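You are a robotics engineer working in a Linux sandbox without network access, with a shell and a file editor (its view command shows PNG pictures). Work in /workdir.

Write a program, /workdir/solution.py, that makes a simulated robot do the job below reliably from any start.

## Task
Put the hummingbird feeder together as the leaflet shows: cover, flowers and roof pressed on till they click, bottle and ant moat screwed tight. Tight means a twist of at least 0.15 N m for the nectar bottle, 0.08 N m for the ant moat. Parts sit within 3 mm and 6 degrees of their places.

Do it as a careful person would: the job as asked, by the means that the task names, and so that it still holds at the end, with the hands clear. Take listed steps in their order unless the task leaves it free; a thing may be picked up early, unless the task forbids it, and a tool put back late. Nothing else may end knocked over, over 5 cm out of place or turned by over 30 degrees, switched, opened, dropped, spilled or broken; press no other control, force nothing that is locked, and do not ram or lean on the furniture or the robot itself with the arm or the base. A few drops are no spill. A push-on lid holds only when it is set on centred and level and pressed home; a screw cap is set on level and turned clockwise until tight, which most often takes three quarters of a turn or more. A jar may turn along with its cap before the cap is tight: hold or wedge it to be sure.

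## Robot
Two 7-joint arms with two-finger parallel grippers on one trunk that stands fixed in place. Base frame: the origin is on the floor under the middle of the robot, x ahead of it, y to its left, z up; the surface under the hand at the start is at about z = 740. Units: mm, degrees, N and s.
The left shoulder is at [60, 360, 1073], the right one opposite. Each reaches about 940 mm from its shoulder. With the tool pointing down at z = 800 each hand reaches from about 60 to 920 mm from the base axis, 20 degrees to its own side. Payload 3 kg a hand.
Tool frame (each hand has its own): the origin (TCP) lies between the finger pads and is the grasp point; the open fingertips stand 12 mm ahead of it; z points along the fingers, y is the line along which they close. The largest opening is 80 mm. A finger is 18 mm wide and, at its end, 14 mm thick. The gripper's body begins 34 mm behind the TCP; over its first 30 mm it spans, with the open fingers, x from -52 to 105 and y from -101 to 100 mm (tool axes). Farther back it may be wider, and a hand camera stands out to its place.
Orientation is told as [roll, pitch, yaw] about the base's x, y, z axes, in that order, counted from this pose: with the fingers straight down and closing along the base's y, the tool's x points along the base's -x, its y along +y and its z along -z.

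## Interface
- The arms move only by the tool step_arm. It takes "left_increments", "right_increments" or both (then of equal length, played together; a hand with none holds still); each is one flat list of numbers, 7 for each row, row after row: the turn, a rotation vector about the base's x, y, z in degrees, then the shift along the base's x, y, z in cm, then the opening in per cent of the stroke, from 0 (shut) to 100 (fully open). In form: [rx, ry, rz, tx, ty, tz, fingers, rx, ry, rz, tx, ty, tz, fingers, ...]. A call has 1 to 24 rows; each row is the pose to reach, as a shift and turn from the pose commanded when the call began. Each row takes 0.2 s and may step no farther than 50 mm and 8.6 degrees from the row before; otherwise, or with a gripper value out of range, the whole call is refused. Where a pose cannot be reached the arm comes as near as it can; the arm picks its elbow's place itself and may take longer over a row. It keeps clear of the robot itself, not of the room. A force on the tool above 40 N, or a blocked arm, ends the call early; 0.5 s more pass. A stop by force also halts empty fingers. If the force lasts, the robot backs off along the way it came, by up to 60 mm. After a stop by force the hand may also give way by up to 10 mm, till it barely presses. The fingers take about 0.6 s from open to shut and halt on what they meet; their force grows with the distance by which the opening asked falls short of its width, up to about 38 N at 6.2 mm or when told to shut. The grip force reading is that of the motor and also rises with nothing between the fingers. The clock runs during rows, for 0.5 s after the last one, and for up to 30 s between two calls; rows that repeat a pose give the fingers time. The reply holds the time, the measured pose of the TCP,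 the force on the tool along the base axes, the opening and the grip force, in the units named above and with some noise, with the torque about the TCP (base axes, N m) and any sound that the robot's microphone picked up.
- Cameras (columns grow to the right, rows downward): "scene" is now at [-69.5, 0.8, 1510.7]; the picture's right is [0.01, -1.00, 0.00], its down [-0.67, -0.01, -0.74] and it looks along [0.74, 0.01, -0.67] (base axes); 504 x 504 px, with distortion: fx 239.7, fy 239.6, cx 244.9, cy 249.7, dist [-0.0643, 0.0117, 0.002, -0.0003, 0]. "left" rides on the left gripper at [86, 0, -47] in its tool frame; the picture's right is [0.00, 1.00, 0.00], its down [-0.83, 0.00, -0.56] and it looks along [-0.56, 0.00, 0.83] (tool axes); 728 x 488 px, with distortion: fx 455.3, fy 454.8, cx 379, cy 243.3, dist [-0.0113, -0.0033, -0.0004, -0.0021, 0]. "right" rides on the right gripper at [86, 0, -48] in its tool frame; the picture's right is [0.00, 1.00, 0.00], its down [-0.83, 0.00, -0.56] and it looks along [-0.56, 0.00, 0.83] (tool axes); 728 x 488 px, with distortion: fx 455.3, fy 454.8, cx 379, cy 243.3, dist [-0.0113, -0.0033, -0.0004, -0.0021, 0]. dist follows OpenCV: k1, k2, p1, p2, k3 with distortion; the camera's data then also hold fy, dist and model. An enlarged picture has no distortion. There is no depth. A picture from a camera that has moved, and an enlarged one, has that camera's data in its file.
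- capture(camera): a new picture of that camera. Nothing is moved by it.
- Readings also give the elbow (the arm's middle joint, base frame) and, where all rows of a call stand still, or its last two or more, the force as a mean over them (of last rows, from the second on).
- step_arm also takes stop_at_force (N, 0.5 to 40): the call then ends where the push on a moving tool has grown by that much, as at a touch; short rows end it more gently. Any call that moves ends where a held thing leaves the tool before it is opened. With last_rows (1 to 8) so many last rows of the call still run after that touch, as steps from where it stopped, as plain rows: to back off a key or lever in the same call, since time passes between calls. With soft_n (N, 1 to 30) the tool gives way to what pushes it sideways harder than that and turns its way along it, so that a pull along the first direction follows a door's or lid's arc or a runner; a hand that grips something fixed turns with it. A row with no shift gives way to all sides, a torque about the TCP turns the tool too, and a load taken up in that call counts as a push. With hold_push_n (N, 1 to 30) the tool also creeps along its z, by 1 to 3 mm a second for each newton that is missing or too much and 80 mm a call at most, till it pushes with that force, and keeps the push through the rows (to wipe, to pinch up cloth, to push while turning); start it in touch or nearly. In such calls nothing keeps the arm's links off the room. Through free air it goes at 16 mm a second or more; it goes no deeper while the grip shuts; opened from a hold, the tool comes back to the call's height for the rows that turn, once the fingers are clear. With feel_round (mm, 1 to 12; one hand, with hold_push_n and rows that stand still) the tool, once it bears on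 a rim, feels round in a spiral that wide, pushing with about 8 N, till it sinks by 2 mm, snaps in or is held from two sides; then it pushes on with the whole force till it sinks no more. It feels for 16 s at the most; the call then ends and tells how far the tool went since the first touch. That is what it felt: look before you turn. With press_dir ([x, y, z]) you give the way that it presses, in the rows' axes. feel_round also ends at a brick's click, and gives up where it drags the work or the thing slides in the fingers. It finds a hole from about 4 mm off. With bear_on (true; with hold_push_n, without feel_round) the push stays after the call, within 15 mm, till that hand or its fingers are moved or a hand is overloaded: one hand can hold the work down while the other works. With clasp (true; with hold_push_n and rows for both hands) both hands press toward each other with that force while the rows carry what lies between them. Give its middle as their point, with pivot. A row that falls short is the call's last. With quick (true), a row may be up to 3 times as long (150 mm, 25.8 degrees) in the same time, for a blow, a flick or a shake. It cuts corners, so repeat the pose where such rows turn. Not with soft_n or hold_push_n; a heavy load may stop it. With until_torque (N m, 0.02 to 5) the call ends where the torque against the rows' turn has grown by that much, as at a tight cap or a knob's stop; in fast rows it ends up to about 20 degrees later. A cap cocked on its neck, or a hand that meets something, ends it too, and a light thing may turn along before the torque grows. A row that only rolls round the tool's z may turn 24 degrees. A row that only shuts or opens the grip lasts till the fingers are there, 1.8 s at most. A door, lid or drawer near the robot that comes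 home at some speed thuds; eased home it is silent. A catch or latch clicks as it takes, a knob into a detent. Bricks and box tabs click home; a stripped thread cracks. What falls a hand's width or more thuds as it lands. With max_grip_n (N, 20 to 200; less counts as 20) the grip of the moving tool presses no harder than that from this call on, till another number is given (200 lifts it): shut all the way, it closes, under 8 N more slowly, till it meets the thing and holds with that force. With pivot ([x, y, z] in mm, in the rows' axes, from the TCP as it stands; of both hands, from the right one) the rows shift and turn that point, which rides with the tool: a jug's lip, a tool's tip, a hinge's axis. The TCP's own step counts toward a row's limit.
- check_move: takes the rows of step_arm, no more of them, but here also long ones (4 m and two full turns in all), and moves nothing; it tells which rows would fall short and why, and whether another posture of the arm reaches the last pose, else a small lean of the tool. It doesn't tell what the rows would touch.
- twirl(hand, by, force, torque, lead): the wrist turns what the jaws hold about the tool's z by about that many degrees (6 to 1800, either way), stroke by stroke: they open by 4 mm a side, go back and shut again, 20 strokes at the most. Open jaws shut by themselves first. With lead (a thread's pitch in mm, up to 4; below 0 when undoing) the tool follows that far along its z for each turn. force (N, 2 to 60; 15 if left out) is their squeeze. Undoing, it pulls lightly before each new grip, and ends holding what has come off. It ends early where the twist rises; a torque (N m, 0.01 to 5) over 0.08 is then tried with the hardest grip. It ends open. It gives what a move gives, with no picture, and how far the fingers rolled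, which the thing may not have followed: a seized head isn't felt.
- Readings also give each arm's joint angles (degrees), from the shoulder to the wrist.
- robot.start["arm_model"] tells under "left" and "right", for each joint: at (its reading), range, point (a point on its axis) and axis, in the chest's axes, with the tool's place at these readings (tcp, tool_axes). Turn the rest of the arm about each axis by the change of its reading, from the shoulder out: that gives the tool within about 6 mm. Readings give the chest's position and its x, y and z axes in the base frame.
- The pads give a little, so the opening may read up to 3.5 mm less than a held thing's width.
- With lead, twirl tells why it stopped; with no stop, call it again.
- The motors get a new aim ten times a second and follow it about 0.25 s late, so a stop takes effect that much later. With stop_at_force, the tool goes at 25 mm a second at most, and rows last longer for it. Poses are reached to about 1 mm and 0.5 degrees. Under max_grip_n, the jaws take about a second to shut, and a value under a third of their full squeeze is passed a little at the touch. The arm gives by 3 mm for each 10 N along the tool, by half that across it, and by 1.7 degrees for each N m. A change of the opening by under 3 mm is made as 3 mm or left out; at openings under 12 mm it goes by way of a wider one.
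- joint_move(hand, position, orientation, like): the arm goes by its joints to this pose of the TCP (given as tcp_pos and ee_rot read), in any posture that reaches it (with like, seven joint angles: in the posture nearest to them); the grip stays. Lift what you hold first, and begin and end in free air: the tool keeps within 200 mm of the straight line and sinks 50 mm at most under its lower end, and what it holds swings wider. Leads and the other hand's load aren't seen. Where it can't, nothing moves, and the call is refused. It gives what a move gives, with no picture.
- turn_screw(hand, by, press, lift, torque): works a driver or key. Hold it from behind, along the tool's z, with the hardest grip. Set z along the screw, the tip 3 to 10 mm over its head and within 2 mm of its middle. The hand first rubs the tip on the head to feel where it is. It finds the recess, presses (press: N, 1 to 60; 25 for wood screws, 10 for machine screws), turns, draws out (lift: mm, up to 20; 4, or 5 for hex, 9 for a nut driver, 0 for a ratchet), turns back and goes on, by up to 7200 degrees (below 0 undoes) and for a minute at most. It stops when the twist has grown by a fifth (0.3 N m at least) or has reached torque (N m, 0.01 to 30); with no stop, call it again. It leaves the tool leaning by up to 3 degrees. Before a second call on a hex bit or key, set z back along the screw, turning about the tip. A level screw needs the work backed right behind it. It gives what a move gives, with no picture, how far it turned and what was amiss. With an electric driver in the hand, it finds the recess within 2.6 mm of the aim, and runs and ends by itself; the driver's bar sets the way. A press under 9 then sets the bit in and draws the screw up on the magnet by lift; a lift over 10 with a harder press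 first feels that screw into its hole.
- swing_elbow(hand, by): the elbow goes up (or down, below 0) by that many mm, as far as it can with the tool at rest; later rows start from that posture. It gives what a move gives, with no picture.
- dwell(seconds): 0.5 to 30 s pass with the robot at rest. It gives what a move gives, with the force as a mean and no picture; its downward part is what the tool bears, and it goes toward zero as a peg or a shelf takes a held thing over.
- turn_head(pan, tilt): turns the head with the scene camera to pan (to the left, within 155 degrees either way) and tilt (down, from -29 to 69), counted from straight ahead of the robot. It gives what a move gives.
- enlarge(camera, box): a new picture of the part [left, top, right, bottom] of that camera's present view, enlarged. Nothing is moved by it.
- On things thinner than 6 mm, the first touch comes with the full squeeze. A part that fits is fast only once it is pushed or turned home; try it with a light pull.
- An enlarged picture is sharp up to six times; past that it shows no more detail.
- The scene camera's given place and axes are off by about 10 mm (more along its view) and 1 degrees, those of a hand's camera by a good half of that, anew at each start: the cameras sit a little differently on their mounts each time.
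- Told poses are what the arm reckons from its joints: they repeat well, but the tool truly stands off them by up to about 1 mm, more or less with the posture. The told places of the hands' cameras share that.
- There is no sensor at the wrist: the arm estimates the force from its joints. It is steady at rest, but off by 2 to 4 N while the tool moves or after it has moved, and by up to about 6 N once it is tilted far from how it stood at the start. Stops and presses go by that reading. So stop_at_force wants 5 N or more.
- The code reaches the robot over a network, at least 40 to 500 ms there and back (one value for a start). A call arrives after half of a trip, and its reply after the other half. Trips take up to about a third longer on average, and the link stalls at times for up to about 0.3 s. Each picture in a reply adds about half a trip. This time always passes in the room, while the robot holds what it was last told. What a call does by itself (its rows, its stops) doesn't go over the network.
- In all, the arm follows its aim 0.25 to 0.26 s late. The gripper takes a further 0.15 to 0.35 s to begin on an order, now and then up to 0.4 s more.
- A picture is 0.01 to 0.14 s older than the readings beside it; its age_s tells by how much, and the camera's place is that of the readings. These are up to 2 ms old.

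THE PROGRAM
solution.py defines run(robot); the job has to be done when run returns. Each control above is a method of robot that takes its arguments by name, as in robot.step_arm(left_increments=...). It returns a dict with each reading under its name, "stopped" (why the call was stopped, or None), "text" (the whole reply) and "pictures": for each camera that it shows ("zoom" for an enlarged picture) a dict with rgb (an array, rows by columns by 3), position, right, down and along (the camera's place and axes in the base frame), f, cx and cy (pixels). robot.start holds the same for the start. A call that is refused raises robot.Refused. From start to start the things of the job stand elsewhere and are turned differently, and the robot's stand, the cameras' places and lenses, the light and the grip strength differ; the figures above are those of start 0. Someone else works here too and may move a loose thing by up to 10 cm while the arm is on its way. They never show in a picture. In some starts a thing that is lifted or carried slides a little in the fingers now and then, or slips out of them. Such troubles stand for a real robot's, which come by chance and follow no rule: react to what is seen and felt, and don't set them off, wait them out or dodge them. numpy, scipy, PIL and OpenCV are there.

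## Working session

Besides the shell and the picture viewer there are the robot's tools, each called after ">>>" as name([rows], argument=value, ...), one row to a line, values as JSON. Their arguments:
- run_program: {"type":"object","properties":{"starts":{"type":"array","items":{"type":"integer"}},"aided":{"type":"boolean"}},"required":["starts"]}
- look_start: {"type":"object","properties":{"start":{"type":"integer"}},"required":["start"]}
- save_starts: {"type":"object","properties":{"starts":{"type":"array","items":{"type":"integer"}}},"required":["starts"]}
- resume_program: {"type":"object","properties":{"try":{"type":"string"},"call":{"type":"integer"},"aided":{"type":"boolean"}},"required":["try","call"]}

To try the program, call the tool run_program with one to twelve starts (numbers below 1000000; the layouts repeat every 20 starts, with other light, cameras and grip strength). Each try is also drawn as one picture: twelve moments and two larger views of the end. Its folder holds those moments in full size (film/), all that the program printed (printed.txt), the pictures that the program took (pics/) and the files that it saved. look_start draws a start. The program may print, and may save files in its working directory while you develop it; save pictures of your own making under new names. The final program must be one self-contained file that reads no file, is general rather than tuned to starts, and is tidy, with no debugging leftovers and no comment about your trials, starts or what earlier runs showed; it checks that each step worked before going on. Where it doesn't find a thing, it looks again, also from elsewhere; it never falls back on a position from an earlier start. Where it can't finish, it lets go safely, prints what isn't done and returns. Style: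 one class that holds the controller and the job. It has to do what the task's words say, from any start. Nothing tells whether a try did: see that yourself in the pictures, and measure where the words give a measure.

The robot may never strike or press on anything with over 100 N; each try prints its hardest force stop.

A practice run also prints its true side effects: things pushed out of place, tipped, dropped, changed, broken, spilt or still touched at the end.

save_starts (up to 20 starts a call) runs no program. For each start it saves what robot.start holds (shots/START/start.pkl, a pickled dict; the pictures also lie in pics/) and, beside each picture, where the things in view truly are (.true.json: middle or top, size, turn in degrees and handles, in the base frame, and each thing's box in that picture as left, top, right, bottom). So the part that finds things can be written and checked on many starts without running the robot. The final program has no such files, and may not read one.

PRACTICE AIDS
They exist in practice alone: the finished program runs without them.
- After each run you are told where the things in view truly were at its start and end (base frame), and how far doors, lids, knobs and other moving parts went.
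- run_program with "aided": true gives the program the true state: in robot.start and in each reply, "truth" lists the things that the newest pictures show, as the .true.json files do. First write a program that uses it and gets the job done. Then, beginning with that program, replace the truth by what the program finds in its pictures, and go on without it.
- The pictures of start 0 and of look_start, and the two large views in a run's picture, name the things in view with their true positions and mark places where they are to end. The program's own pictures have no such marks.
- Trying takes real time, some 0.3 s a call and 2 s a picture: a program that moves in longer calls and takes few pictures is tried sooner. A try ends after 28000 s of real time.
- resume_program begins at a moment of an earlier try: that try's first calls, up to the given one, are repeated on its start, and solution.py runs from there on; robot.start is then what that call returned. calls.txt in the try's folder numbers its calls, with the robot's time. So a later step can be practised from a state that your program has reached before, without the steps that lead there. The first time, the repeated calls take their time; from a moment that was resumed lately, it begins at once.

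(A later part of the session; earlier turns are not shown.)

```bash
cd /workdir; cat src/e_job.py | sed -n 1,420p
```

```text
# ----------------------------------------------------------------------- job

PARKED = {"left": tool_pose((380, 600, 1050)), "right": tool_pose((380, -520, 1050))}
LOOKOUTS = [
    {"left": tool_pose((450, 400, 1150)), "right": tool_pose((360, -140, 1150))},
    {"left": tool_pose((560, 250, 1130), -90), "right": tool_pose((520, -260, 1130), 90)},
    {"left": tool_pose((540, 520, 1120), -160), "right": tool_pose((560, 0, 1120), 170)},
]
CALIBRATION = [(-130, (0, 0, 130), 0), (-45, (-30, 40, 190), 0), (45, (0, -40, 130), 15),
               (130, (0, 0, 130), 0), (130, (-50, 0, 170), -15)]
LEVELS = TABLE + np.array([0, 4, 12, 42])  # the table, the trays, the blocks on them, the cover
SEEN = 0.5  # the least merit at which a picture counts as showing a thing
GLIMPSED = 0.4  # the same where it is known to be, but much of it is hidden
ATTEMPTS = 10
NUDGES = [0 * UP, 0 * UP, *around(2.2, 6)[[0, 3, 1, 4, 2, 5]]]
PRESSES = (8, 12, 15, 18, 21, 24, 27, 30, 32, 32, 32)
LIGHT_PUSH = 6.0
# The feeder looks the same after each fifth of a turn. These strokes leave it in between, so that
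# it shows when it has turned along.
STROKE, LAST_STROKE = 180.0, 48.0


class FeederAssembly:
    """Drives the arms, keeps track of the things on the table and builds the feeder."""

    def __init__(self, robot):
        self.robot = robot
        self.readings = dict(robot.start)
        self.aim = {hand: self.tool(hand) for hand in SHOULDER}
        self.opening = dict.fromkeys(SHOULDER, 80.0)
        self.mounts = {hand: inverse(self.tool(hand)) @ told_pose(robot.start["pictures"][hand])
                       for hand in SHOULDER}
        self.calibrated = []
        self.hand = "right"
        self.sounds = ""
        self.popped = False
        self.things = []
        self.wanted = {kind: known.count for kind, known in THINGS.items()}
        self.misses = []
        self.leads = []
        self.blanks = []
        self.strayed = set()
        self.surveys = 0
        self.work = None
        self.grip = None
        self.site = None
        self.flowers = 0

    # -- moving

    def call(self, control, **arguments):
        reply = getattr(self.robot, control)(**arguments)
        self.readings.update(reply)
        self.sounds += f" {reply.get('heard') or ''}"
        self.popped |= "pop" in self.sounds
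        return reply

    def tool(self, hand=None):
        hand = hand or self.hand
        frame = pose(self.readings[f"{hand}_tcp_pos"])
        frame[:3, :3] = Rotation.from_euler("xyz", self.readings[f"{hand}_ee_rot"], True).as_matrix()
        return frame @ POINT_DOWN

    def play(self, poses, **options):
        """Send the poses to the working arm as rows; tells whether it went through them all."""
        hand = self.hand
        for first in range(0, len(poses), 21):
            rows = []
            for goal in poses[first:first + 21]:
                rows += [*turn_between(self.aim[hand], goal), *(goal - self.aim[hand])[:3, 3] / 10,
                         self.opening[hand] / 0.8]
            reply = self.call("step_arm", **{f"{hand}_increments": list(map(float, rows))}, **options)
            if reply["stopped"] or "out of reach" in reply["text"]:
                self.aim[hand] = self.tool()
                return False
            self.aim[hand] = goal
        return True

    def move(self, *goals, step=45.0):
        """Go through free air, then correct the reckoning of the commanded pose."""
        corners = [self.tool(), *goals]
        poses = [tool for start, end in zip(corners, goals)
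                 for tool in glide(self.hand, start, end, step)]
        if not self.play(poses):
            raise RuntimeError("the arm was stopped on its way")
        aim, tool = self.aim[self.hand], self.tool()
        shift, turn = (tool - aim)[:3, 3], turn_between(aim, tool)
        share = 1.0 if length(shift) > 1.3 or length(turn) > 0.9 else 0.3
        self.aim[self.hand] = pose(share * shift) @ swivelled(aim, share * turn)

    def lift(self, height):
        self.move(rise(height) @ self.tool(), step=15.0)

    def unwind(self):
        """If the shoulder is wound up near its stops, go high and swing it into its other posture."""
        hand, angles = self.hand, f"{self.hand}_joint angles"
        if max(abs(self.readings[angles][joint]) for joint in (0, 2)) < 135:
            return
        for _ in range(20):  # on a stop the arm gets on only little by little
            tool = self.tool()
            if self.play(glide(hand, tool, self.in_reach(rise(max(1060 - tool[2, 3], 0)) @ tool))):
                first, second, third, *rest = self.readings[angles]
                with suppress(self.robot.Refused):
                    self.call("joint_move", hand=hand, position=self.readings[f"{hand}_tcp_pos"],
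                              orientation=self.readings[f"{hand}_ee_rot"],
                              like=[wrapped(first + 180), -second, wrapped(third + 180), *rest])
                self.aim[hand] = self.tool()
                return

    def use(self, hand):
        """Make this the working hand, with the other out of its way."""
        if hand != self.hand:
            self.travel(PARKED[self.hand])
            self.hand = hand

    def boxes(self):
        if self.grip is None:
            return hand_boxes(self.opening[self.hand])
        return hand_boxes(PARTS[self.work.kind].width, carried(inverse(self.grip), self.work.shape.bulk))

    def obstacles(self, but=None):
        held = None if self.grip is None else self.work
        return np.vstack([np.zeros((0, 3))] + [carried(thing.pose, thing.shape.bulk) for thing
                                               in self.things if thing is not but and thing is not held])

    def travel(self, goal):
        """Go to the goal on the lowest way that clears everything."""
        self.unwind()
        start, boxes, points = self.tool(), self.boxes(), self.obstacles()
        far = length((goal - start)[:2, 3]) > 120 and self.grip is None
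        for level in np.arange(900 if far else min(start[2, 3], goal[2, 3], 1140), 1150, 12):
            corners = [rise(max(level - tool[2, 3], 0)) @ tool for tool in (start, goal)]
            cramped = min(glide(self.hand, *corners) or corners,
                          key=lambda tool: stretch_of(self.hand, tool))
            if stretch_of(self.hand, cramped) < 262:
                corners.insert(1, self.in_reach(cramped, 290))
            if all(clearance(tool, boxes, points, 16) > 15 for leg in zip(corners, corners[1:])
                   for tool in glide(self.hand, *leg, 20)):
                break
        self.move(*corners, goal)

    def in_reach(self, tool, least=270):
        """The pose shifted from or toward the shoulder until the arm is neither folded nor straight."""
        for _ in range(60):
            stretch = stretch_of(self.hand, tool)
            if not least < stretch < 695:
                tool = pose(outward_of(self.hand, tool) * (8 if stretch < 400 else -8)) @ tool
        return tool

    def feel(self, goal, step):
        """Creep to the goal until something is touched; gives the distance that is left."""
        for _ in range(2):
            start = self.tool()
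            if self.play(glide(self.hand, start, goal, step), stop_at_force=7):
                break
            if length((goal - self.tool())[:3, 3]) < 4.5:
                break
        return length((goal - self.tool())[:3, 3])

    def jaws(self, opening):
        self.opening[self.hand] = opening
        if not self.play([self.aim[self.hand]]):  # on a soft part they can overshoot: let them settle
            self.play([self.aim[self.hand]] * 4)

    def bear(self, rest, force):
        """Bear straight down with this force, from the resting pose at the tool's present height."""
        rest[2, 3] = self.tool()[2, 3]
        if not self.play([strained(self.hand, rest, force)] * 2):
            raise RuntimeError("the push was stopped")

    def stroke(self, force, turn):
        """Turn the held part clockwise along its thread, bearing down with this force."""
        rest, pitch = self.aim[self.hand].copy(), PARTS[self.work.kind].pitch
        self.bear(rest, 0.7 * force)
        self.bear(rest, force)
        poses = [rise(-pitch * angle / 360) @ swivelled(rest, -angle * UP)
                 for angle in np.linspace(0, turn, int(turn / 8.4) + 2)[1:]]
        if not self.play([strained(self.hand, tool, force) for tool in poses]):
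            raise RuntimeError("the turn was stopped")
        self.bear(poses[-1], 0)

    def holds(self):
        """Whether the part is in the fingers, by their gap and their force."""
        width, force = (self.readings[f"{self.hand}_{name}"] for name in ("grip_width", "grasp_force"))
        return force > 1 and width > 0.4 and abs(width - PARTS[self.work.kind].width) < 4

    def release(self):
        self.grip = None
        self.jaws(min(PARTS[self.work.kind].width + 9, PARTS[self.work.kind].openings[0]))

    # -- seeing

    def look(self):
        rows, columns = self.robot.start["pictures"][self.hand]["rgb"].shape[:2]
        picture = self.call("enlarge", camera=self.hand, box=[0, 0, columns, rows])["pictures"]["zoom"]
        if self.grip is not None:
            self.work.pose = self.tool() @ inverse(self.grip)
        return make_view(picture, self.tool(), self.mounts[self.hand],
                         self.readings[f"{self.hand}_grip_width"])

    def look_from(self, goal):
        """Take a picture from the nearest pose to the goal that is in reach and clear."""
        boxes, points, goal = self.boxes(), self.obstacles(), self.in_reach(goal)
        while clearance(goal, boxes, points) < 25 and goal[2, 3] < 1200:
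            goal = self.in_reach(rise(10) @ goal)
        self.travel(goal)
        return self.look()

    def look_at(self, place, height, twist=None):
        """Take a picture straight down on this place."""
        twist = np.clip(twist_of(self.hand, self.tool()), -125, 125) if twist is None else twist
        return self.look_from(tool_pose(place + height * UP, easy_yaw(self.hand, place) + twist)
                              @ pose((0.5 * height - 62, 0, 0)))

    def around_of(self, thing):
        """The other things that may hide a part of this one."""
        return [other for other in self.things if other is not thing and other.shape.solids
                and length((other.pose - thing.pose)[:2, 3]) < other.shape.girth + thing.shape.girth + 120]

    def loose(self, kind):
        return [thing for thing in self.things if thing.kind == kind and not thing.fitted]

    def fitted(self, kind):
        return next(thing for thing in self.things if thing.kind == kind and thing.fitted)

    def missing(self, kind):
        return self.wanted[kind] - sum(thing.kind == kind for thing in self.things)

    def tilts(self, kind):
        return THINGS[kind].tilts + THINGS[kind].leans * (kind in self.strayed)

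    def forget(self, thing):
        self.things = [other for other in self.things if other is not thing]
        self.leads.append(thing)

    def observe(self, thing, view, radius=12.0):
        """Find a loose thing again near its place; tells whether the view shows it."""
        others, centre = self.around_of(thing), middle(thing) * [1, 1, 0]
        frames = [pose(-centre) @ thing.pose]
        if thing.kind in PARTS:
            frames += rests(thing.kind, lowest(thing), self.tilts(thing.kind))
            if tilt_of(thing.pose) > 2:
                frames += [frames[0] @ spin(turn) for turn in turns_of(thing.shape) if turn]
        step = np.clip(thing.shape.radius / 20, 1.5, 4)
        found = recognise(thing, view, frames, centre + disc(radius, step), step,
                          resting_slack(thing.kind), others, tries=3)
        if found.merit < SEEN or lowest(found) < TABLE - 4 or not distinct(found, view, others):
            return False
        thing.pose, thing.merit = found.pose, found.merit
        self.refine(thing, [view])
        return True

    def refine(self, thing, views):
        """Fit closely, taking a nearly upright thing as upright and a flat one as on its level."""
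        slack = resting_slack(thing.kind)
        if tilt_of(thing.pose) < 5:
            thing.pose, slack[3:5] = uprighted(thing.pose), (0.01, 0.01)
            level = LEVELS[abs(LEVELS + 0.7 - thing.pose[2, 3]).argmin()]
            if thing.kind == "washer" and abs(level - thing.pose[2, 3]) < 5:
                sight = thing.pose[:3, 3] - views[-1].camera[:3, 3]
                thing.pose[:3, 3] += sight * (level - thing.pose[2, 3]) / sight[2]
                slack[2] = 0.01
        fit(thing, views, slack, self.around_of(thing), reach=1.5)

    def review(self, views, things, radius=12.0):
        """Check loose things in the view that shows each best, and forget those that are gone."""
        for thing in things:
            shares = [exposure(thing, view, self.around_of(thing)) for view in views]
            if not thing.fitted and max(shares) > 0.3:
                if not self.observe(thing, views[np.argmax(shares)], radius) and max(shares) > 0.7:
                    self.forget(thing)

    def discover(self, views, least):
        """Search the views for whatever is missing."""
        for rivals in [*([kind] for kind in PARTS), FURNISHINGS]:
            found = [thing for kind, view in product(rivals, views) if self.missing(kind)
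                     for thing in candidates(kind, view, TABLE + THINGS[kind].stand, self.tilts(kind),
                                             self.missing(kind) + 2, self.things)
                     if thing.merit >= least and distinct(thing, view, self.things)
                     and (thing.merit > 0.64 if kind in FURNISHINGS else exposure(thing, view) > 0.55)]
            for thing in sorted(found, key=lambda thing: tilt_of(thing.pose) / 900 - thing.merit):
                blanks = sum(length(middle(thing) - place) < 15 for place in self.blanks)
                if self.missing(thing.kind) and blanks < 2 and not self.overlaps(thing):
                    self.things.append(thing)

    def overlaps(self, thing):
        return any((other.kind in PARTS or other.fitted) == (thing.kind in PARTS)
                   and length((middle(other) - middle(thing))[:2])
                   < 0.65 * (other.shape.girth + thing.shape.girth) for other in self.things)

    def survey(self):
        """Look over the whole table with both hands, each time from other places."""
        lookouts, views = LOOKOUTS[self.surveys % len(LOOKOUTS)], []
        for hand in sorted(lookouts, key=lambda hand: hand != self.hand):
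            self.use(hand)
            self.opening[hand] = 80.0
            self.travel(lookouts[hand])
            views.append(self.look())
        self.surveys += 1
        self.review(views, list(self.things), 28.0)
        self.discover(views, SEEN)

    def take_stock(self):
        """Look closely at each side of the table, for what was doubtful from afar."""
        places = [middle(thing) for thing in self.things if thing.kind in PARTS and not thing.fitted]
        self.things = [thing for thing in self.things if thing.merit > 0.65 or thing.fitted]
        for hand in sorted(SHOULDER, key=lambda hand: hand != self.hand):
            side = [place for place in places if nearer_hand(place) == hand]
            if side:
                self.use(hand)
                views = [self.look_at((np.min(side, 0) + np.max(side, 0)) / 2, 300, 0)]
                self.review(views, [thing for thing in self.things
                                    if nearer_hand(middle(thing)) == hand], 28.0)
                self.discover(views, 0.55)

    def search(self, kind):
        """Look for a missing part on the feeder, round where it was last seen, then everywhere."""
        places = [middle(lead) * [1, 1, 0] + TABLE * UP for lead in self.leads if lead.kind == kind]
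        self.leads = [lead for lead in self.leads if lead.kind != kind]
        if places and self.missing(kind):
            self.strayed.add(kind)
        near = PARTS[kind].base and places and length(places[-1] - self.site) < 130
        for twist in (None, -70, 70):
            if self.missing(kind) and near:
                self.search_feeder(kind, twist)
        for place, twist in product(places[::-1][:2], (None, -90, 90)):
            if self.missing(kind):
                self.use(nearer_hand(place))
                self.discover([self.look_at(place, 240, twist)], 0.6)
        for twist in (-70, 70):
            if self.missing(kind) and PARTS[kind].base and not near and (places or not self.loose(kind)):
                self.search_feeder(kind, twist)
        for _ in LOOKOUTS:
            if not self.work and not self.loose(kind):
                self.survey()
        if not self.work and not self.loose(kind):
            raise RuntimeError(f"no {kind} is to be seen")

    def search_feeder(self, kind, twist):
        """Look for a missing part on the feeder, where it may even have fallen into its place."""
        part, seat = PARTS[kind], self.seat(kind)
        axis = self.fitted(part.base).pose[:3, 3]
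        view = self.look_at(np.r_[axis[:2], seat[2, 3] + SHAPES[kind].height], 150, twist)
        found = [body(kind, seat)]
        if not self.measure(found[0], view, 0):
            found = candidates(kind, view, seat[2, 3] + 4, self.tilts(kind), 3, self.things)
            found = [thing for thing in found if thing.merit > 0.62 and distinct(thing, view, self.things)
                     and length((middle(thing) - axis)[:2]) < 65]
        if found:
            thing = max(found, key=lambda thing: thing.merit)
            self.things.append(thing)
            x, y, z = (thing.pose - seat)[:3, 3]
            if np.hypot(x, y) < 3.5 and z < part.touch + 4 and tilt_of(thing.pose) < 10:
                self.work, thing.fitted = thing, True

    def calibrate(self, basin):
        """Work out how the working hand's camera sits on its mount, from views of the basin."""
        top, others = carried(basin.pose, 34 * UP), self.around_of(basin)
        basin.pose, views, shifts = pose((*top[:2], TABLE)), [], []
        self.opening[self.hand] = 80.0
        for twist, offset, pitch in CALIBRATION:
            views.append(self.look_from(pose(top) @ spin(easy_yaw(self.hand, top) + twist)
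                                        @ pose(turn=(0, pitch, 0)) @ tool_pose(offset)))
            frames = [rise(height) @ basin.pose for height in range(-12, 13, 3)]
            found = recognise(basin, views[-1], frames, disc(32, 2), 2, [5, 5, 4, 1, 1, 3], others)
            shifts.append((found.pose - basin.pose)[:3, 3])
            if found.merit < 0.6:
                self.forget(basin)
                raise RuntimeError("the basin is not where it was seen")
        mount = fit(basin, views, [10, 10, 0.1, 0.01, 0.01, 3], others, reach=2, shifts=shifts)
        if min(merit(basin, view, others) for view in views) < 0.6:
            self.forget(basin)
            raise RuntimeError("the views of the basin do not agree")
        self.mounts[self.hand] = self.mounts[self.hand] @ mount
        self.calibrated.append(self.hand)

    def locate_feeder(self, kind, view, radius=8.0):
        """Measure one fitted part and shift the whole feeder with it; tells whether it is seen."""
        thing = self.fitted(kind)
        others, place = self.around_of(thing), thing.pose[:3, 3] * [1, 1, 0]
        if radius > 20:
            others = [other for other in others if not other.fitted]
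        turns = turns_of(thing.shape) if radius > 20 or not thing.shape.period else range(-36, 36, 3)
        frames = [pose(-place) @ thing.pose @ spin(turn) for turn in turns]
        step = max(1.5, radius / 40)
        found = recognise(thing, view, frames, place + disc(radius, step), step,
                          [4, 4, 0.1, 0.01, 0.01, 4], others, tries=1)
        seen = found.merit >= (SEEN if self.grip is None or radius > 20 else GLIMPSED)
        if seen:
            change = found.pose @ inverse(thing.pose)
            change[2, 3] = 0
            for other in self.things:
                if other.fitted:
                    other.pose = change @ other.pose
        return seen

    def find_feeder(self, kind, view):
        """Make sure of the feeder's place, looking round for it if this view does not show it."""
        kind = "cover" if kind == "bottle" else kind  # the bottle is see-through
        blind = self.grip is not None and exposure(self.fitted(kind), view, [self.work]) < 0.05
        if blind or self.locate_feeder(kind, view):  # a part that is held aslant can block the view
            return True
        for twist in (None, -90, 90):
            view = self.look_at(middle(self.fitted(kind)), 260, twist)
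            if self.locate_feeder(kind, view, 120.0):
                return False
        raise RuntimeError("the feeder is not to be seen")

    def locate_held(self, view):
        """Measure how the part sits in the fingers; tells whether the view shows it there.

        One view gives no depth, so a part is taken to have slid along the fingers, if at all,
        and a flat one at their tips across them.
        """
        work, tool = self.work, self.tool()
        if PARTS[work.kind].rim:
            turns = [(0, 0, swivel) for swivel in range(-8, 9, 2)]
            shifts, slack = disc(2.5, 1.25) @ tool[:3, [0, 2, 1]].T, [1.5, 0.7, 1.5, 0.4, 0.6, 3]
        elif PARTS[work.kind].squeeze:
            turns = [(0, 0, 0)]
```

```bash
cd /workdir; sed -n 420,820p src/e_job.py
```

```text
            turns = [(0, 0, 0)]
            shifts, slack = np.outer(np.arange(-6, 7), tool[:3, 0]), [3, 0.15, 0.2, 0.1, 0.2, 3]
        else:
            turns = [(0, 0, 0)]
            shifts, slack = np.outer(np.arange(-2, 12), tool[:3, 2]), [0.15, 0.15, 3, 0.1, 0.2, 3]
        spins = range(-36, 36, 6) if work.kind == "flower" else [0]
        frames = [tool @ pose(turn=turn) @ inverse(self.grip) @ spin(angle)
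                  for turn, angle in product(turns, spins)]
        found = recognise(work, view, frames, shifts, 1.25, slack, axes=tool, tries=3)
        blur = 2.3 if PARTS[work.kind].squeeze else 0  # a soft part is squeezed out of round
        if found.merit >= 0.3 and length(middle(found) - middle(work)) >= blur:
            work.pose, self.grip = found.pose, inverse(found.pose) @ tool
        return found.merit >= 0.3

    # -- handling

    def seat(self, kind):
        """Where the part belongs."""
        part = PARTS[kind]
        if part.base is None:
            return pose(self.site)
        offset = PORTS[self.flowers] if kind == "flower" else 0 * UP
        return self.fitted(part.base).pose @ pose(offset + part.seat * UP)

    def plan_pick(self, things, hands):
        """The cheapest way for one of the hands to take one of the things and set it on."""
        options, best, placings = [], SimpleNamespace(cost=np.inf), {}
        for thing, hand in product(things, hands):
            for grip, cost in grips(thing):
                tool = thing.pose @ grip
                if all(reachable(hand, at) for at in (tool, tool @ rise(-110), rise(120) @ tool)):
                    cost += abs(twist_of(hand, tool)) / 90 + stretch_of(hand, tool) / 100
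                    cost += length(turn_between(self.tool(), tool)) / 60 if hand == self.hand else 3
                    cost += 2 * (tilt_of(thing.pose) > 8 or thing.pose[2, 3] > TABLE + 5.5)
                    cost += 12 * sum(likeness(tool, miss) for miss in self.misses)
                    options += [SimpleNamespace(cost=cost + 2 * k, thing=thing, hand=hand, tool=tool,
                                                grip=grip, opening=opening)
                                for k, opening in enumerate(PARTS[thing.kind].openings)]
        points = {id(thing): self.obstacles(thing) for thing in things}
        for option in sorted(options, key=lambda option: option.cost):
            thing, boxes = option.thing, hand_boxes(option.opening)
            own = carried(thing.pose, thing.shape.bulk)
            for cloud, bonus in ((points[id(thing)], 0), (own, 2.5)):
                if option.cost < best.cost:
                    option.cost += tightness(bonus + min(clearance(option.tool @ rise(-back), boxes,
                                                                   cloud, 5) for back in (0, 15, 35)))
            if option.cost < best.cost:
                key = option.hand, *option.grip[2].round(1)
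                if key not in placings:
                    placings[key] = placing(option.hand, thing.kind, option.grip, self.seat(thing.kind),
                                            points[id(thing)]).cost
                option.cost += min(placings[key], 40)
                best = min(best, option, key=lambda option: option.cost)
        if best.cost == np.inf:
            for thing in things:
                self.forget(thing)
            raise RuntimeError(f"there is no way to take hold of the {things[0].kind}")
        return best

    def fetch(self, kind):
        """Go to a loose part, look at it from high and from low, and lift it."""
        plan, views = self.plan_pick(self.loose(kind), self.calibrated), []
        thing = plan.thing
        self.use(plan.hand)
        for standoff in (110, 35, 35, 35):
            self.opening[self.hand] = plan.opening
            self.travel(plan.tool @ rise(-standoff))
            views.append(self.look())
            before = middle(thing)
            if not self.observe(thing, views[-1], 26.0 if standoff > 50 else 12.0):
                self.forget(thing)
                self.blanks.append(before)
                raise RuntimeError(f"the {kind} is not where it was seen")
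            if standoff > 50:
                known = len(self.things)
                self.review(views, [other for other in self.things if other is not thing and length(
                    (other.pose - thing.pose)[:2, 3]) < other.shape.girth + 110])
                if len(self.things) < known:
                    self.discover(views, 0.6)
            elif length(middle(thing) - before) < 2.5:
                self.refine(thing, views[-2:])
            plan = self.plan_pick([thing], [self.hand])
            above = plan.tool @ rise(-35)
            if length((above - self.tool())[:3, 3]) < 9 and length(turn_between(above, self.tool())) < 10:
                break
        else:
            if length(middle(thing) - before) > 4:
                raise RuntimeError(f"the {kind} does not keep still")
            self.travel(above)
        self.opening[self.hand], self.sounds = plan.opening, ""
        self.misses.append(plan.tool)
        self.move(above, plan.tool @ rise(-25))
        if self.feel(plan.tool, 4) > 2.5:
            raise RuntimeError(f"the fingers met something at the {kind}")
        self.work = thing
        self.jaws(PARTS[kind].squeeze)
        self.grip = inverse(thing.pose) @ self.tool()
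        self.grip = pose(self.grip[:3, 1] * self.off_centre()) @ self.grip
        if self.holds():
            self.lift(30)
        if not self.holds():
            raise RuntimeError(f"the fingers did not get the {kind}")
        self.misses = []

    def off_centre(self):
        """How far along the closing line the jaws have drawn the part to their middle."""
        part, side = PARTS[self.work.kind], self.grip[:3, 3] @ self.grip[:3, 1]
        centre = np.sign(side) * (84.1 if self.work.kind == "ring" else part.rim)
        return centre + part.grip * self.grip[2, 1] - side

    def hover(self):
        """Carry the held part over its place and measure both; gives the tool's pose at home."""
        kind, part = self.work.kind, PARTS[self.work.kind]
        over, near = rise(part.entry + (85 if part.rim else 45)), None
        for _ in range(4):
            plan = placing(self.hand, kind, self.grip, self.seat(kind), self.obstacles(), near)
            if plan.cost > 35:
                break
            shift = (over @ plan.tool - self.tool())[:3, 3]
            if near is not None and length(shift) < 14 and length(turn_between(near, plan.tool)) < 12:
                self.move(over @ plan.tool)
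                return plan.tool
            self.travel(over @ plan.tool)
            near = self.tool()
            if part.base:
                if not self.holds():
                    raise RuntimeError(f"the {kind} has slipped out")
                view = self.look()
                self.locate_held(view)
                if not self.find_feeder(part.base, view):
                    near = None
        self.put_down()
        raise RuntimeError(f"the {kind} needs another grip")

    def deliver(self):
        """Lower the held part until it rests on its place, probing round if it meets a rim."""
        work, part = self.work, PARTS[self.work.kind]
        for nudge in NUDGES:
            tool = self.hover()
            tool = pose(spin(bearing(tool[:3, 0]))[:3, :3] @ nudge) @ tool
            self.move(rise(part.entry + 4) @ tool, step=20.0)
            height = self.feel(rise(part.touch - 2.5) @ tool, 2) + part.touch - 2.5
            work.pose = self.tool() @ inverse(self.grip)
            if not part.squeeze and not self.holds():
                raise RuntimeError(f"the {work.kind} has slipped out")
            limit = (part.touch + part.entry) / 2 if part.base else np.inf
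            if height > limit and self.locate_held(self.look()):  # it may have slid in the fingers
                height = (work.pose - self.seat(work.kind))[2, 3]
            if height <= limit:
                work.fitted = True
                return
            self.lift(20)
        self.put_down()
        raise RuntimeError(f"the {work.kind} stops {height:.1f} mm over its place")

    def measure(self, work, view, gap):
        """Find the part on its place, at most gap above it; tells whether the view shows it there."""
        seat = self.seat(work.kind)
        frames = [rise(height) @ seat @ spin(turn) for height in np.arange(0, gap + 1, 2.0)
                  for turn in turns_of(work.shape)]
        found = recognise(work, view, frames, disc(6, 1), 1.2, [3, 3, 2, 2, 2, 6],
                          self.around_of(work), tries=3)
        x, y, z = (found.pose - seat)[:3, 3]
        if found.merit < GLIMPSED or np.hypot(x, y) > 3 or z > gap + 3 or tilt_of(found.pose) > 6 + gap:
            return False
        work.pose = seat @ rise(z if gap else 0) @ spin(bearing((inverse(seat) @ found.pose)[:3, 0]))
        return True

    def inspect(self, gap=0.0, view=None):
        """Check that the part is on its place, at most gap above it, from up to three sides."""
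        work, part = self.work, PARTS[self.work.kind]
        for twist in (None, -80, 80):
            top = carried(self.seat(work.kind), work.shape.height * UP)
            view = view or self.look_at(top, 170 if part.rim else 105, twist)
            if (self.find_feeder(work.kind if part.hides else part.base, view)
                    and self.measure(work, view, gap)):
                return
            view = None
        work.fitted = False
        raise RuntimeError(f"the {work.kind} is not on its place")

    def take_hold(self, yaw):
        """Come down on the part that stands on its place and shut the fingers on it."""
        part = PARTS[self.work.kind]
        tool = tool_pose(carried(self.work.pose, (part.grip + part.depths[0]) * UP), yaw)
        self.opening[self.hand] = part.openings[0]
        self.travel(rise(45) @ tool)
        if self.feel(tool, 5) > 2.5:
            raise RuntimeError(f"the fingers met something at the {self.work.kind}")
        self.jaws(0.0)
        self.grip = inverse(self.work.pose) @ self.tool()
        if not self.holds():
            raise RuntimeError(f"the fingers did not get the {self.work.kind}")

    def click(self):
        """Press on the part with the fingertips, ever harder, until it is heard to snap in."""
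        work, part = self.work, PARTS[self.work.kind]
        crown = carried(work.pose, part.crown * UP)
        tool = tool_pose(crown + 12.5 * UP, easy_yaw(self.hand, crown) + twist_of(self.hand, self.tool()))
        self.opening[self.hand] = part.straddle
        self.move(rise(40) @ tool, rise(15) @ tool)
        self.feel(rise(-3) @ tool, 2)
        rest = self.aim[self.hand].copy()
        for force in PRESSES:
            if "snap" not in self.sounds and (self.tool() - tool)[2, 3] > -7:
                self.bear(rest, force)
        self.bear(rest, 0)
        self.leave()
        self.opening[self.hand] = 40.0
        if "snap" not in self.sounds:
            raise RuntimeError(f"the {work.kind} does not click")
        work.pose[2, 3] = self.seat(work.kind)[2, 3]

    def put_down(self):
        """Set the held part on a free spot of the table, as upright as the grip allows."""
        work, choices = self.work, []
        spot, boxes = self.free_spot(work, [self.hand]), hand_boxes(PARTS[work.kind].width + 9)
        for twist, pitch in product(range(-90, 91, 15), range(-48, 49, 3)):
            tool = tool_pose(spot, easy_yaw(self.hand, spot) + twist) @ pose(turn=(0, pitch, 0))
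            bulk = carried(tool @ inverse(self.grip), work.shape.bulk)
            tool = pose(spot - (*bulk[:, :2].mean(0), bulk[:, 2].min())) @ tool
            frame = tool @ inverse(self.grip)
            cost = tilt_of(frame)
            if work.kind == "bottle" and cost > 7:  # it would topple: lay it where it is easy to take
                heading = easy_yaw(self.hand, spot) + MIDDLE_TWIST[self.hand]
                cost = 20 + abs(cost - 90) + abs(wrapped(bearing(frame[:3, 2]) - heading)) / 5
            if reachable(self.hand, tool):
                cost += abs(twist) / 30 + tightness(clearance(tool, boxes, self.obstacles(), 5) + 3)
                choices.append((cost, tool))
        if not choices:
            raise RuntimeError(f"there is no way to put the {work.kind} down")
        tool = min(choices, key=lambda choice: choice[0])[1]
        self.travel(rise(25) @ tool)
        self.feel(rise(-2) @ tool, 3)
        work.pose = self.tool() @ inverse(self.grip)
        self.leave()
        self.forget(work)
        self.work = None

    def leave(self):
        if self.grip is not None:
            self.release()
        self.lift(45)

    # -- the steps

    def free_spot(self, thing, hands):
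        """A spot on the table with room round it that these hands reach well."""
        points, shoulders = self.obstacles(thing), [SHOULDER[hand] for hand in hands]
        spots = np.stack(np.meshgrid(np.arange(430, 700, 10.0), np.arange(-400, 500, 10.0), [TABLE]),
                         -1).reshape(-1, 3)
        room = [cKDTree(np.vstack([points[points[:, 2] > level, :2], [(0, 9999)]])).query(spots[:, :2])[0]
                - need for level, need in ((0, 95), (TABLE + 75, 140))]
        reach = [730 - length((spots - shoulder)[:, :2]) for shoulder in shoulders]
        near = [length((spots - shoulder)[:, :2]) - 350 for shoulder in shoulders]
        margin = np.minimum(np.min(room + reach + near, axis=0), 55)
        return spots[np.argmax(margin - 0.03 * length(spots - (480, 60, TABLE)))]

    def stand_basin(self, kind):
        """Stand the basin where both hands reach it, and calibrate their cameras on it."""
        if self.work is None:
            self.search(kind)
            basin = self.loose(kind)[0]
            if not self.calibrated:
                self.use(nearer_hand(middle(basin)))
                self.calibrate(basin)
            self.site = self.free_spot(basin, SHOULDER)
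            if length(basin.pose[:3, 3] - self.site) > 15:
                self.fetch(kind)
        if self.grip is not None:
            self.deliver()
            self.work.fitted = False
            self.leave()
        basin, self.work = self.loose(kind)[0], None
        for hand in SHOULDER:
            if hand not in self.calibrated:
                self.use(hand)
                self.calibrate(basin)
        basin.fitted = True
        self.take_stock()

    def set_on(self, kind):
        """Bring the part to its place, unless it is there already."""
        if self.work is None:
            self.search(kind)
        if self.work is None:
            self.fetch(kind)
        if not self.work.fitted:
            self.deliver()

    def lay_in(self, kind):
        self.set_on(kind)
        self.leave()
        self.inspect()

    def press_on(self, kind):
        """Let go of the part on its place, so that it can centre itself, and press it home."""
        self.set_on(kind)
        self.leave()
        self.inspect(gap=4)
        if "snap" not in self.sounds:
            self.click()
            self.inspect()

    def plug_in(self, kind):
        """Press a flower into the next port; from then on it counts as a part of the cover."""
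        self.press_on(kind)
        self.things = [thing for thing in self.things if thing is not self.work]
        self.flowers += 1
        self.wanted[kind] -= 1
        self.fitted("cover").shape = COVERS[self.flowers]

    def screw_on(self, kind):
        """Turn the part clockwise until it takes the whole feeder round with it, under a firm push.

        The push sets the twist at which the basin slips on the table: about 0.01 N m for each
        newton, which comes to about one and a half times what is asked. Until the part is seated
        the push is kept light, so that the feeder can follow the hand without straining its catches.
        """
        self.set_on(kind)
        self.leave()
        work, part, turn, firm, push = self.work, PARTS[kind], 0, False, LIGHT_PUSH
        for _ in range(18):
            place = carried(work.pose, (part.grip + part.depths[0]) * UP)
            yaw = easy_yaw(self.hand, place) + STROKE / 2
            self.opening[self.hand] = part.openings[0]
            self.travel(tool_pose(place + 50 * UP, yaw))
            view, before = self.look(), self.fitted("cover").pose
            if not self.find_feeder("cover", view):
                turn = 0
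                continue
            along = turn and abs(turn_between(before, self.fitted("cover").pose)[2]) > 12
            self.inspect(part.touch + 2, view)
            seated = along and (work.pose - self.seat(kind))[2, 3] < 3.5
            if seated and firm:
                return
            if (along or firm) and not seated:
                push = min(push + 2, part.push)
            self.take_hold(yaw)
            firm, turn = seated, LAST_STROKE if seated else STROKE
            self.stroke(part.push if firm else push, turn)
            self.leave()
        raise RuntimeError(f"the {kind} does not get tight")

    def recover(self):
        """After a mishap: draw back, keeping hold only of a loose part that is well in the fingers."""
        work = self.work
        if work is not None and (work.fitted or self.grip is None or not self.holds()):
            if self.grip is not None and not work.fitted:
                work.pose = self.tool() @ inverse(self.grip)
            self.grip = None
            if not work.fitted:
                self.forget(work)
                self.work = None
            self.jaws(max(self.readings[f"{self.hand}_grip_width"], PARTS[work.kind].openings[0]))
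        self.unwind()
        if self.tool()[2, 3] < 1040:
            self.lift(40)

    def withdraw(self, _):
        """Set down whatever is still held and take the hand away."""
        if self.work is not None:
            self.recover()
        if self.grip is not None:
            self.put_down()
        self.travel(PARKED[self.hand])

    def carry_out(self, step, kind=None):
        """Do one step, recovering from mishaps; tells whether it got done."""
        self.sounds = ""
        for attempt in range(ATTEMPTS):
            try:
                if attempt:
                    self.recover()
                step(kind)
                self.work = None
                return True
            except Exception as trouble:  # whatever it is, the hands must not be left in the work
                print(f"Mishap: {trouble}.")
        return False

    def run(self):
        steps = [(self.stand_basin, "basin"), (self.lay_in, "ring"), (self.press_on, "cover"),
                 *[(self.plug_in, "flower")] * 5, (self.lay_in, "washer"), (self.screw_on, "bottle"),
                 (self.press_on, "roof"), (self.screw_on, "moat")]
        while steps and self.carry_out(*steps[0]):
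            steps.pop(0)
        self.carry_out(self.withdraw)
        if self.popped:
            print("Not done: a part that had clicked in was heard to come loose again.")
        if steps:
            print("Not done: " + ", ".join(kind for _, kind in steps) + ".")
        if not steps and not self.popped:
            print("The feeder is assembled.")


def run(robot):
    FeederAssembly(robot).run()
```

```bash
cd /workdir; cat src/a_geom.py src/b_shapes.py
```

```text
"""Put the hummingbird feeder together with two arms and their hand cameras.

Lengths are in mm and angles in degrees. A pose is a 4 x 4 matrix in the base
frame; a part's own frame has its origin under its foot and z along its axis.
"""
from contextlib import suppress
from copy import copy
from itertools import product
from types import SimpleNamespace

import cv2
import numpy as np
from scipy.spatial import cKDTree
from scipy.spatial.transform import Rotation

# ------------------------------------------------------------------ geometry

UP = np.array([0.0, 0.0, 1.0])
POINT_DOWN = np.diag([-1.0, 1.0, -1.0, 1.0])
TABLE = 740.0
SHOULDER = {"left": np.array([60.0, 360.0, 1073.0]), "right": np.array([60.0, -360.0, 1073.0])}
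MIDDLE_TWIST = {"left": -45.0, "right": 45.0}


def pose(place=(0, 0, 0), turn=(0, 0, 0)):
    """The pose with this origin and this rotation vector."""
    result = np.eye(4)
    result[:3, :3] = Rotation.from_rotvec(turn, degrees=True).as_matrix()
    result[:3, 3] = place
    return result


def spin(angle):
    return pose(turn=(0, 0, angle))


def rise(height):
    return pose((0, 0, height))


def tool_pose(place, yaw=0.0, lean=(0, 0, 0)):
    return pose(place, lean) @ spin(yaw) @ POINT_DOWN


def inverse(frame):
    return np.linalg.inv(frame)


def swivelled(frame, turn):
    """The frame turned about its own origin by this rotation vector in base axes."""
    return pose(frame[:3, 3], turn) @ pose(-frame[:3, 3]) @ frame


def carried(frame, points):
    return np.asarray(points, float) @ frame[:3, :3].T + frame[:3, 3]


def length(vectors):
    return np.linalg.norm(vectors, axis=-1)


def unit(vectors):
    return vectors / np.maximum(length(vectors), 1e-9)[..., None]


def wrapped(angle, period=360.0):
    return (angle + period / 2) % period - period / 2


def bearing(vector):
    return np.degrees(np.arctan2(vector[1], vector[0]))


def lean_of(axis):
    """The shortest turn that takes the vertical to this axis."""
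    return unit(np.cross(UP, axis)) * np.degrees(np.arccos(np.clip(axis[2], -1, 1)))


def tilt_of(frame):
    return np.degrees(np.arccos(np.clip(frame[2, 2], -1, 1)))


def turn_between(first, second):
    return Rotation.from_matrix(second[:3, :3] @ first[:3, :3].T).as_rotvec(degrees=True)


def around(radius, count, height=0.0):
    angles = np.linspace(0, 2 * np.pi, count, endpoint=False)
    return np.c_[radius * np.cos(angles), radius * np.sin(angles), np.full(count, height)]


# -------------------------------------------------------------------- shapes

GRAIN = 4  # cells per mm in the cross-section of a turned solid


def turned(outline, colour, centre=(0, 0, 0)):
    """A solid of revolution from its (radius, height) outline, given anticlockwise."""
    outline = np.array(outline, float)
    section = np.zeros(np.ceil((outline.max(0)[::-1] + 3) * GRAIN).astype(int), np.uint8)
    corners = outline + [0, 1] - [2, 0] * (outline[:, :1] == 0)
    cv2.fillPoly(section, [np.round(corners * GRAIN * 16).astype(np.int32)], 1, shift=4)
    section = cv2.erode(section, np.ones((3, 3), np.uint8)) > 0
    heart = UP * (outline[:, 1].min() + outline[:, 1].max()) / 2
    return SimpleNamespace(outline=outline, colour=colour, centre=np.array(centre, float),
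                           section=section, heart=heart + centre,
                           radius=length(outline - heart[1:]).max())


def tube(inner, outer, bottom, top):
    return [(inner, bottom), (outer, bottom), (outer, top), (inner, top)]


def within(solid, points):
    local = points - solid.centre
    rows, columns = solid.section.shape
    row = np.clip((local[..., 2] + 1) * GRAIN + 0.5, 0, rows - 1).astype(int)
    column = np.minimum(np.hypot(local[..., 0], local[..., 1]) * GRAIN + 0.5, columns - 1)
    return solid.section[row, column.astype(int)]


def panel(low, high, colour=None):
    """A rectangle between two opposite corners, with one side along y; bare edges if no colour."""
    corners = [low, (low[0], high[1], low[2]), high, (high[0], low[1], high[2])]
    return SimpleNamespace(corners=np.array(corners, float), colour=colour)


def spaced(start, end, spacing):
    count = max(1, round(length(end - start) / spacing))
    return start + np.outer((np.arange(count) + 0.5) / count, end - start)


def shape(solids, spacing, panels=(), lines=(), period=None, extras=()):
    """A thing made of turned solids, panels and straight edges, sampled for matching."""
    edges, tangents, skin, colours = [], [], [], []
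    lines = list(lines)
    for solid in solids:
        merged = [other for other in solids if other is not solid and other.colour == solid.colour]
        for (r0, z0), (r1, z1) in zip(solid.outline, np.roll(solid.outline, -1, 0)):
            if r0 > 0:
                ring = around(r0, max(10, int(2 * np.pi * r0 / spacing)), z0)
                for other in merged:
                    for step in (-0.6, 0.6):
                        ring = ring[~within(other, ring + solid.centre + step * UP)]
                edges.append(ring + solid.centre)
                tangents.append(unit(np.cross(UP, ring)))
            bands = round(np.hypot(r1 - r0, z1 - z0) / (2 * spacing) + 0.2) if r0 + r1 else 0
            for share in (np.arange(bands) + 0.5) / max(bands, 1):
                radius, height = r0 + share * (r1 - r0), z0 + share * (z1 - z0)
                ring = around(radius, max(3, int(np.pi * radius / spacing)), height)
                skin.append(ring + solid.centre)
                colours += [solid.colour] * len(ring)
    for flat in panels:
        lines += zip(flat.corners, np.roll(flat.corners, -1, 0))
        first, second, _, last = flat.corners
        for point in spaced(first, last, 2 * spacing) if flat.colour else ():
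            skin.append(spaced(point, point + second - first, 2 * spacing))
            colours += [flat.colour] * len(skin[-1])
    for start, end in lines:
        edges.append(spaced(start, end, min(spacing, length(end - start) / 10)))
        tangents.append(np.tile(unit(end - start), (len(edges[-1]), 1)))
    bulk = np.vstack([*edges, *skin, *extras])
    edges = np.vstack(edges)
    centre = UP * edges[:, 2].max() / 2
    return SimpleNamespace(solids=solids, spacing=spacing, period=period, edges=edges,
                           tangents=np.vstack(tangents), skin=np.vstack(skin), bulk=bulk,
                           colours=np.array(colours), centre=centre, height=bulk[:, 2].max(),
                           radius=length(edges - centre).max(), girth=length(edges[:, :2]).max())


PORTS = around(39.5, 5)
PLATE = turned([(0, 0), (52.5, 0), (52.5, 5.8), (57.5, 5.8), (57.5, 11), (53.7, 14.1), (19.4, 14.1),
                (19.4, 36), (15.8, 36), (14.5, 34.7), (14.5, 15), (0, 15)], "red")
BOSS = [(4.8, 14.1), (9, 14.1), (9, 17), (6, 17), (4.8, 15.8)]
STEM = [(0, 0), (3.2, 0), (4.4, 1.2), (4.4, 9), (7.8, 9), (10.4, 12.4), (0, 12.4)], "yellow"
HEAD = tube(0, 14.3, 12.4, 19.6), "yellow"
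EYE = [(0, 19.6), (5.9, 19.6), (5.1, 22.6), (1.55, 24.3), (0, 24.3)], "white"
COVERS = [  # by the number of flowers that are in
    shape([PLATE] + [turned(BOSS, "red", port) for port in PORTS[count:]]
          + [turned(*solid, port + 8 * UP) for port in PORTS[:count] for solid in (HEAD, EYE)],
          3, period=360 if count % 5 else 72) for count in range(6)]
SPOKES = [carried(spin(72 * k), [(64, side, 5.5), (79.5, side, 5.5)])
          for k in range(5) for side in (-2.8, 2.8)]
SOCKETS = [(-82, 112, 0), (-76, 56, 0), (-82, 0, 0), (-76, -56, 0), (-82, -112, 0)]
TRAY = [panel((-125, -150, 10.5), (125, 150, 10.5)), panel((-121, -146, 11), (121, 146, 11))]
FLOOR = panel((-119, -144, 4), (119, 144, 4), "grey")
SHAPES = {
    "basin": shape([turned([(0, 0), (64, 0), (64, 10.3), (55.6, 10.3), (55.3, 33.7),
                            (53.4, 33.7), (53.4, 4), (0, 4)], "red")], 4),
    "ring": shape([turned([(80.5, 0), (87.7, 0), (87.7, 11), (82.1, 11), (80.5, 9.4)], "black"),
                   turned([(56.9, 0), (62.8, 0), (62.8, 8), (58, 8), (56.9, 6.9)], "black")],
                  5, lines=SPOKES, period=72),
    "cover": COVERS[0],
    "flower": shape([turned(*STEM), turned(*EYE)]
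                    + [turned(tube(0, 7.5, 12.4, 19.6), "yellow", petal)
                       for petal in around(7.3, 5)], 1.3, period=72),
    "washer": shape([turned(tube(7.2, 13.56, 0, 5.2), "white")], 1.5),
    "bottle": shape([turned([(0, 0), (13, 0), (13, 22), *[(28, z) for z in (42, 56, 76, 96, 125)],
                             (26, 128), (0, 128)], "teal")], 3),
    "roof": shape([turned([(0, 0), (31.85, 0), (31.85, 12.2), (12.85, 20.2), (12.85, 33.7),
                           (3, 33.7), (3, 46), (0, 46)], "copper")], 2.5),
    "moat": shape([turned([(0, 0), (12, 0), (12, 16), (24.85, 16), (24.85, 40), (21.85, 40),
                           (21.85, 19.5), (4, 19.5), (4, 44), (0, 44)], "red")], 2.5,
                  extras=[around(10, 12, 53), around(5, 8, 62)]),
    "flower tray": shape([turned(tube(5.3, 10.5, 4, 18.6), "brown", socket) for socket in SOCKETS]
                         + [turned(tube(14, 20, 4, 22), "brown", (60, -35, 0)),
                            turned(tube(13, 19, 4, 19), "brown", (0, -105, 0))],
                         4, [*TRAY, FLOOR], period=360),
    "perch tray": shape([], 4, [*TRAY, FLOOR, panel((-95, -110, 12), (-45, -90, 12), "brown"),
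                                panel((-94, 11, 12), (94, 19, 12), "brown"),
                                panel((-94, 71, 12), (94, 79, 12), "brown")], period=360),
    "leaflet": shape([], 8, [panel((0, -211, 0), (132, 211, 266), "grey")], period=60),
}
```

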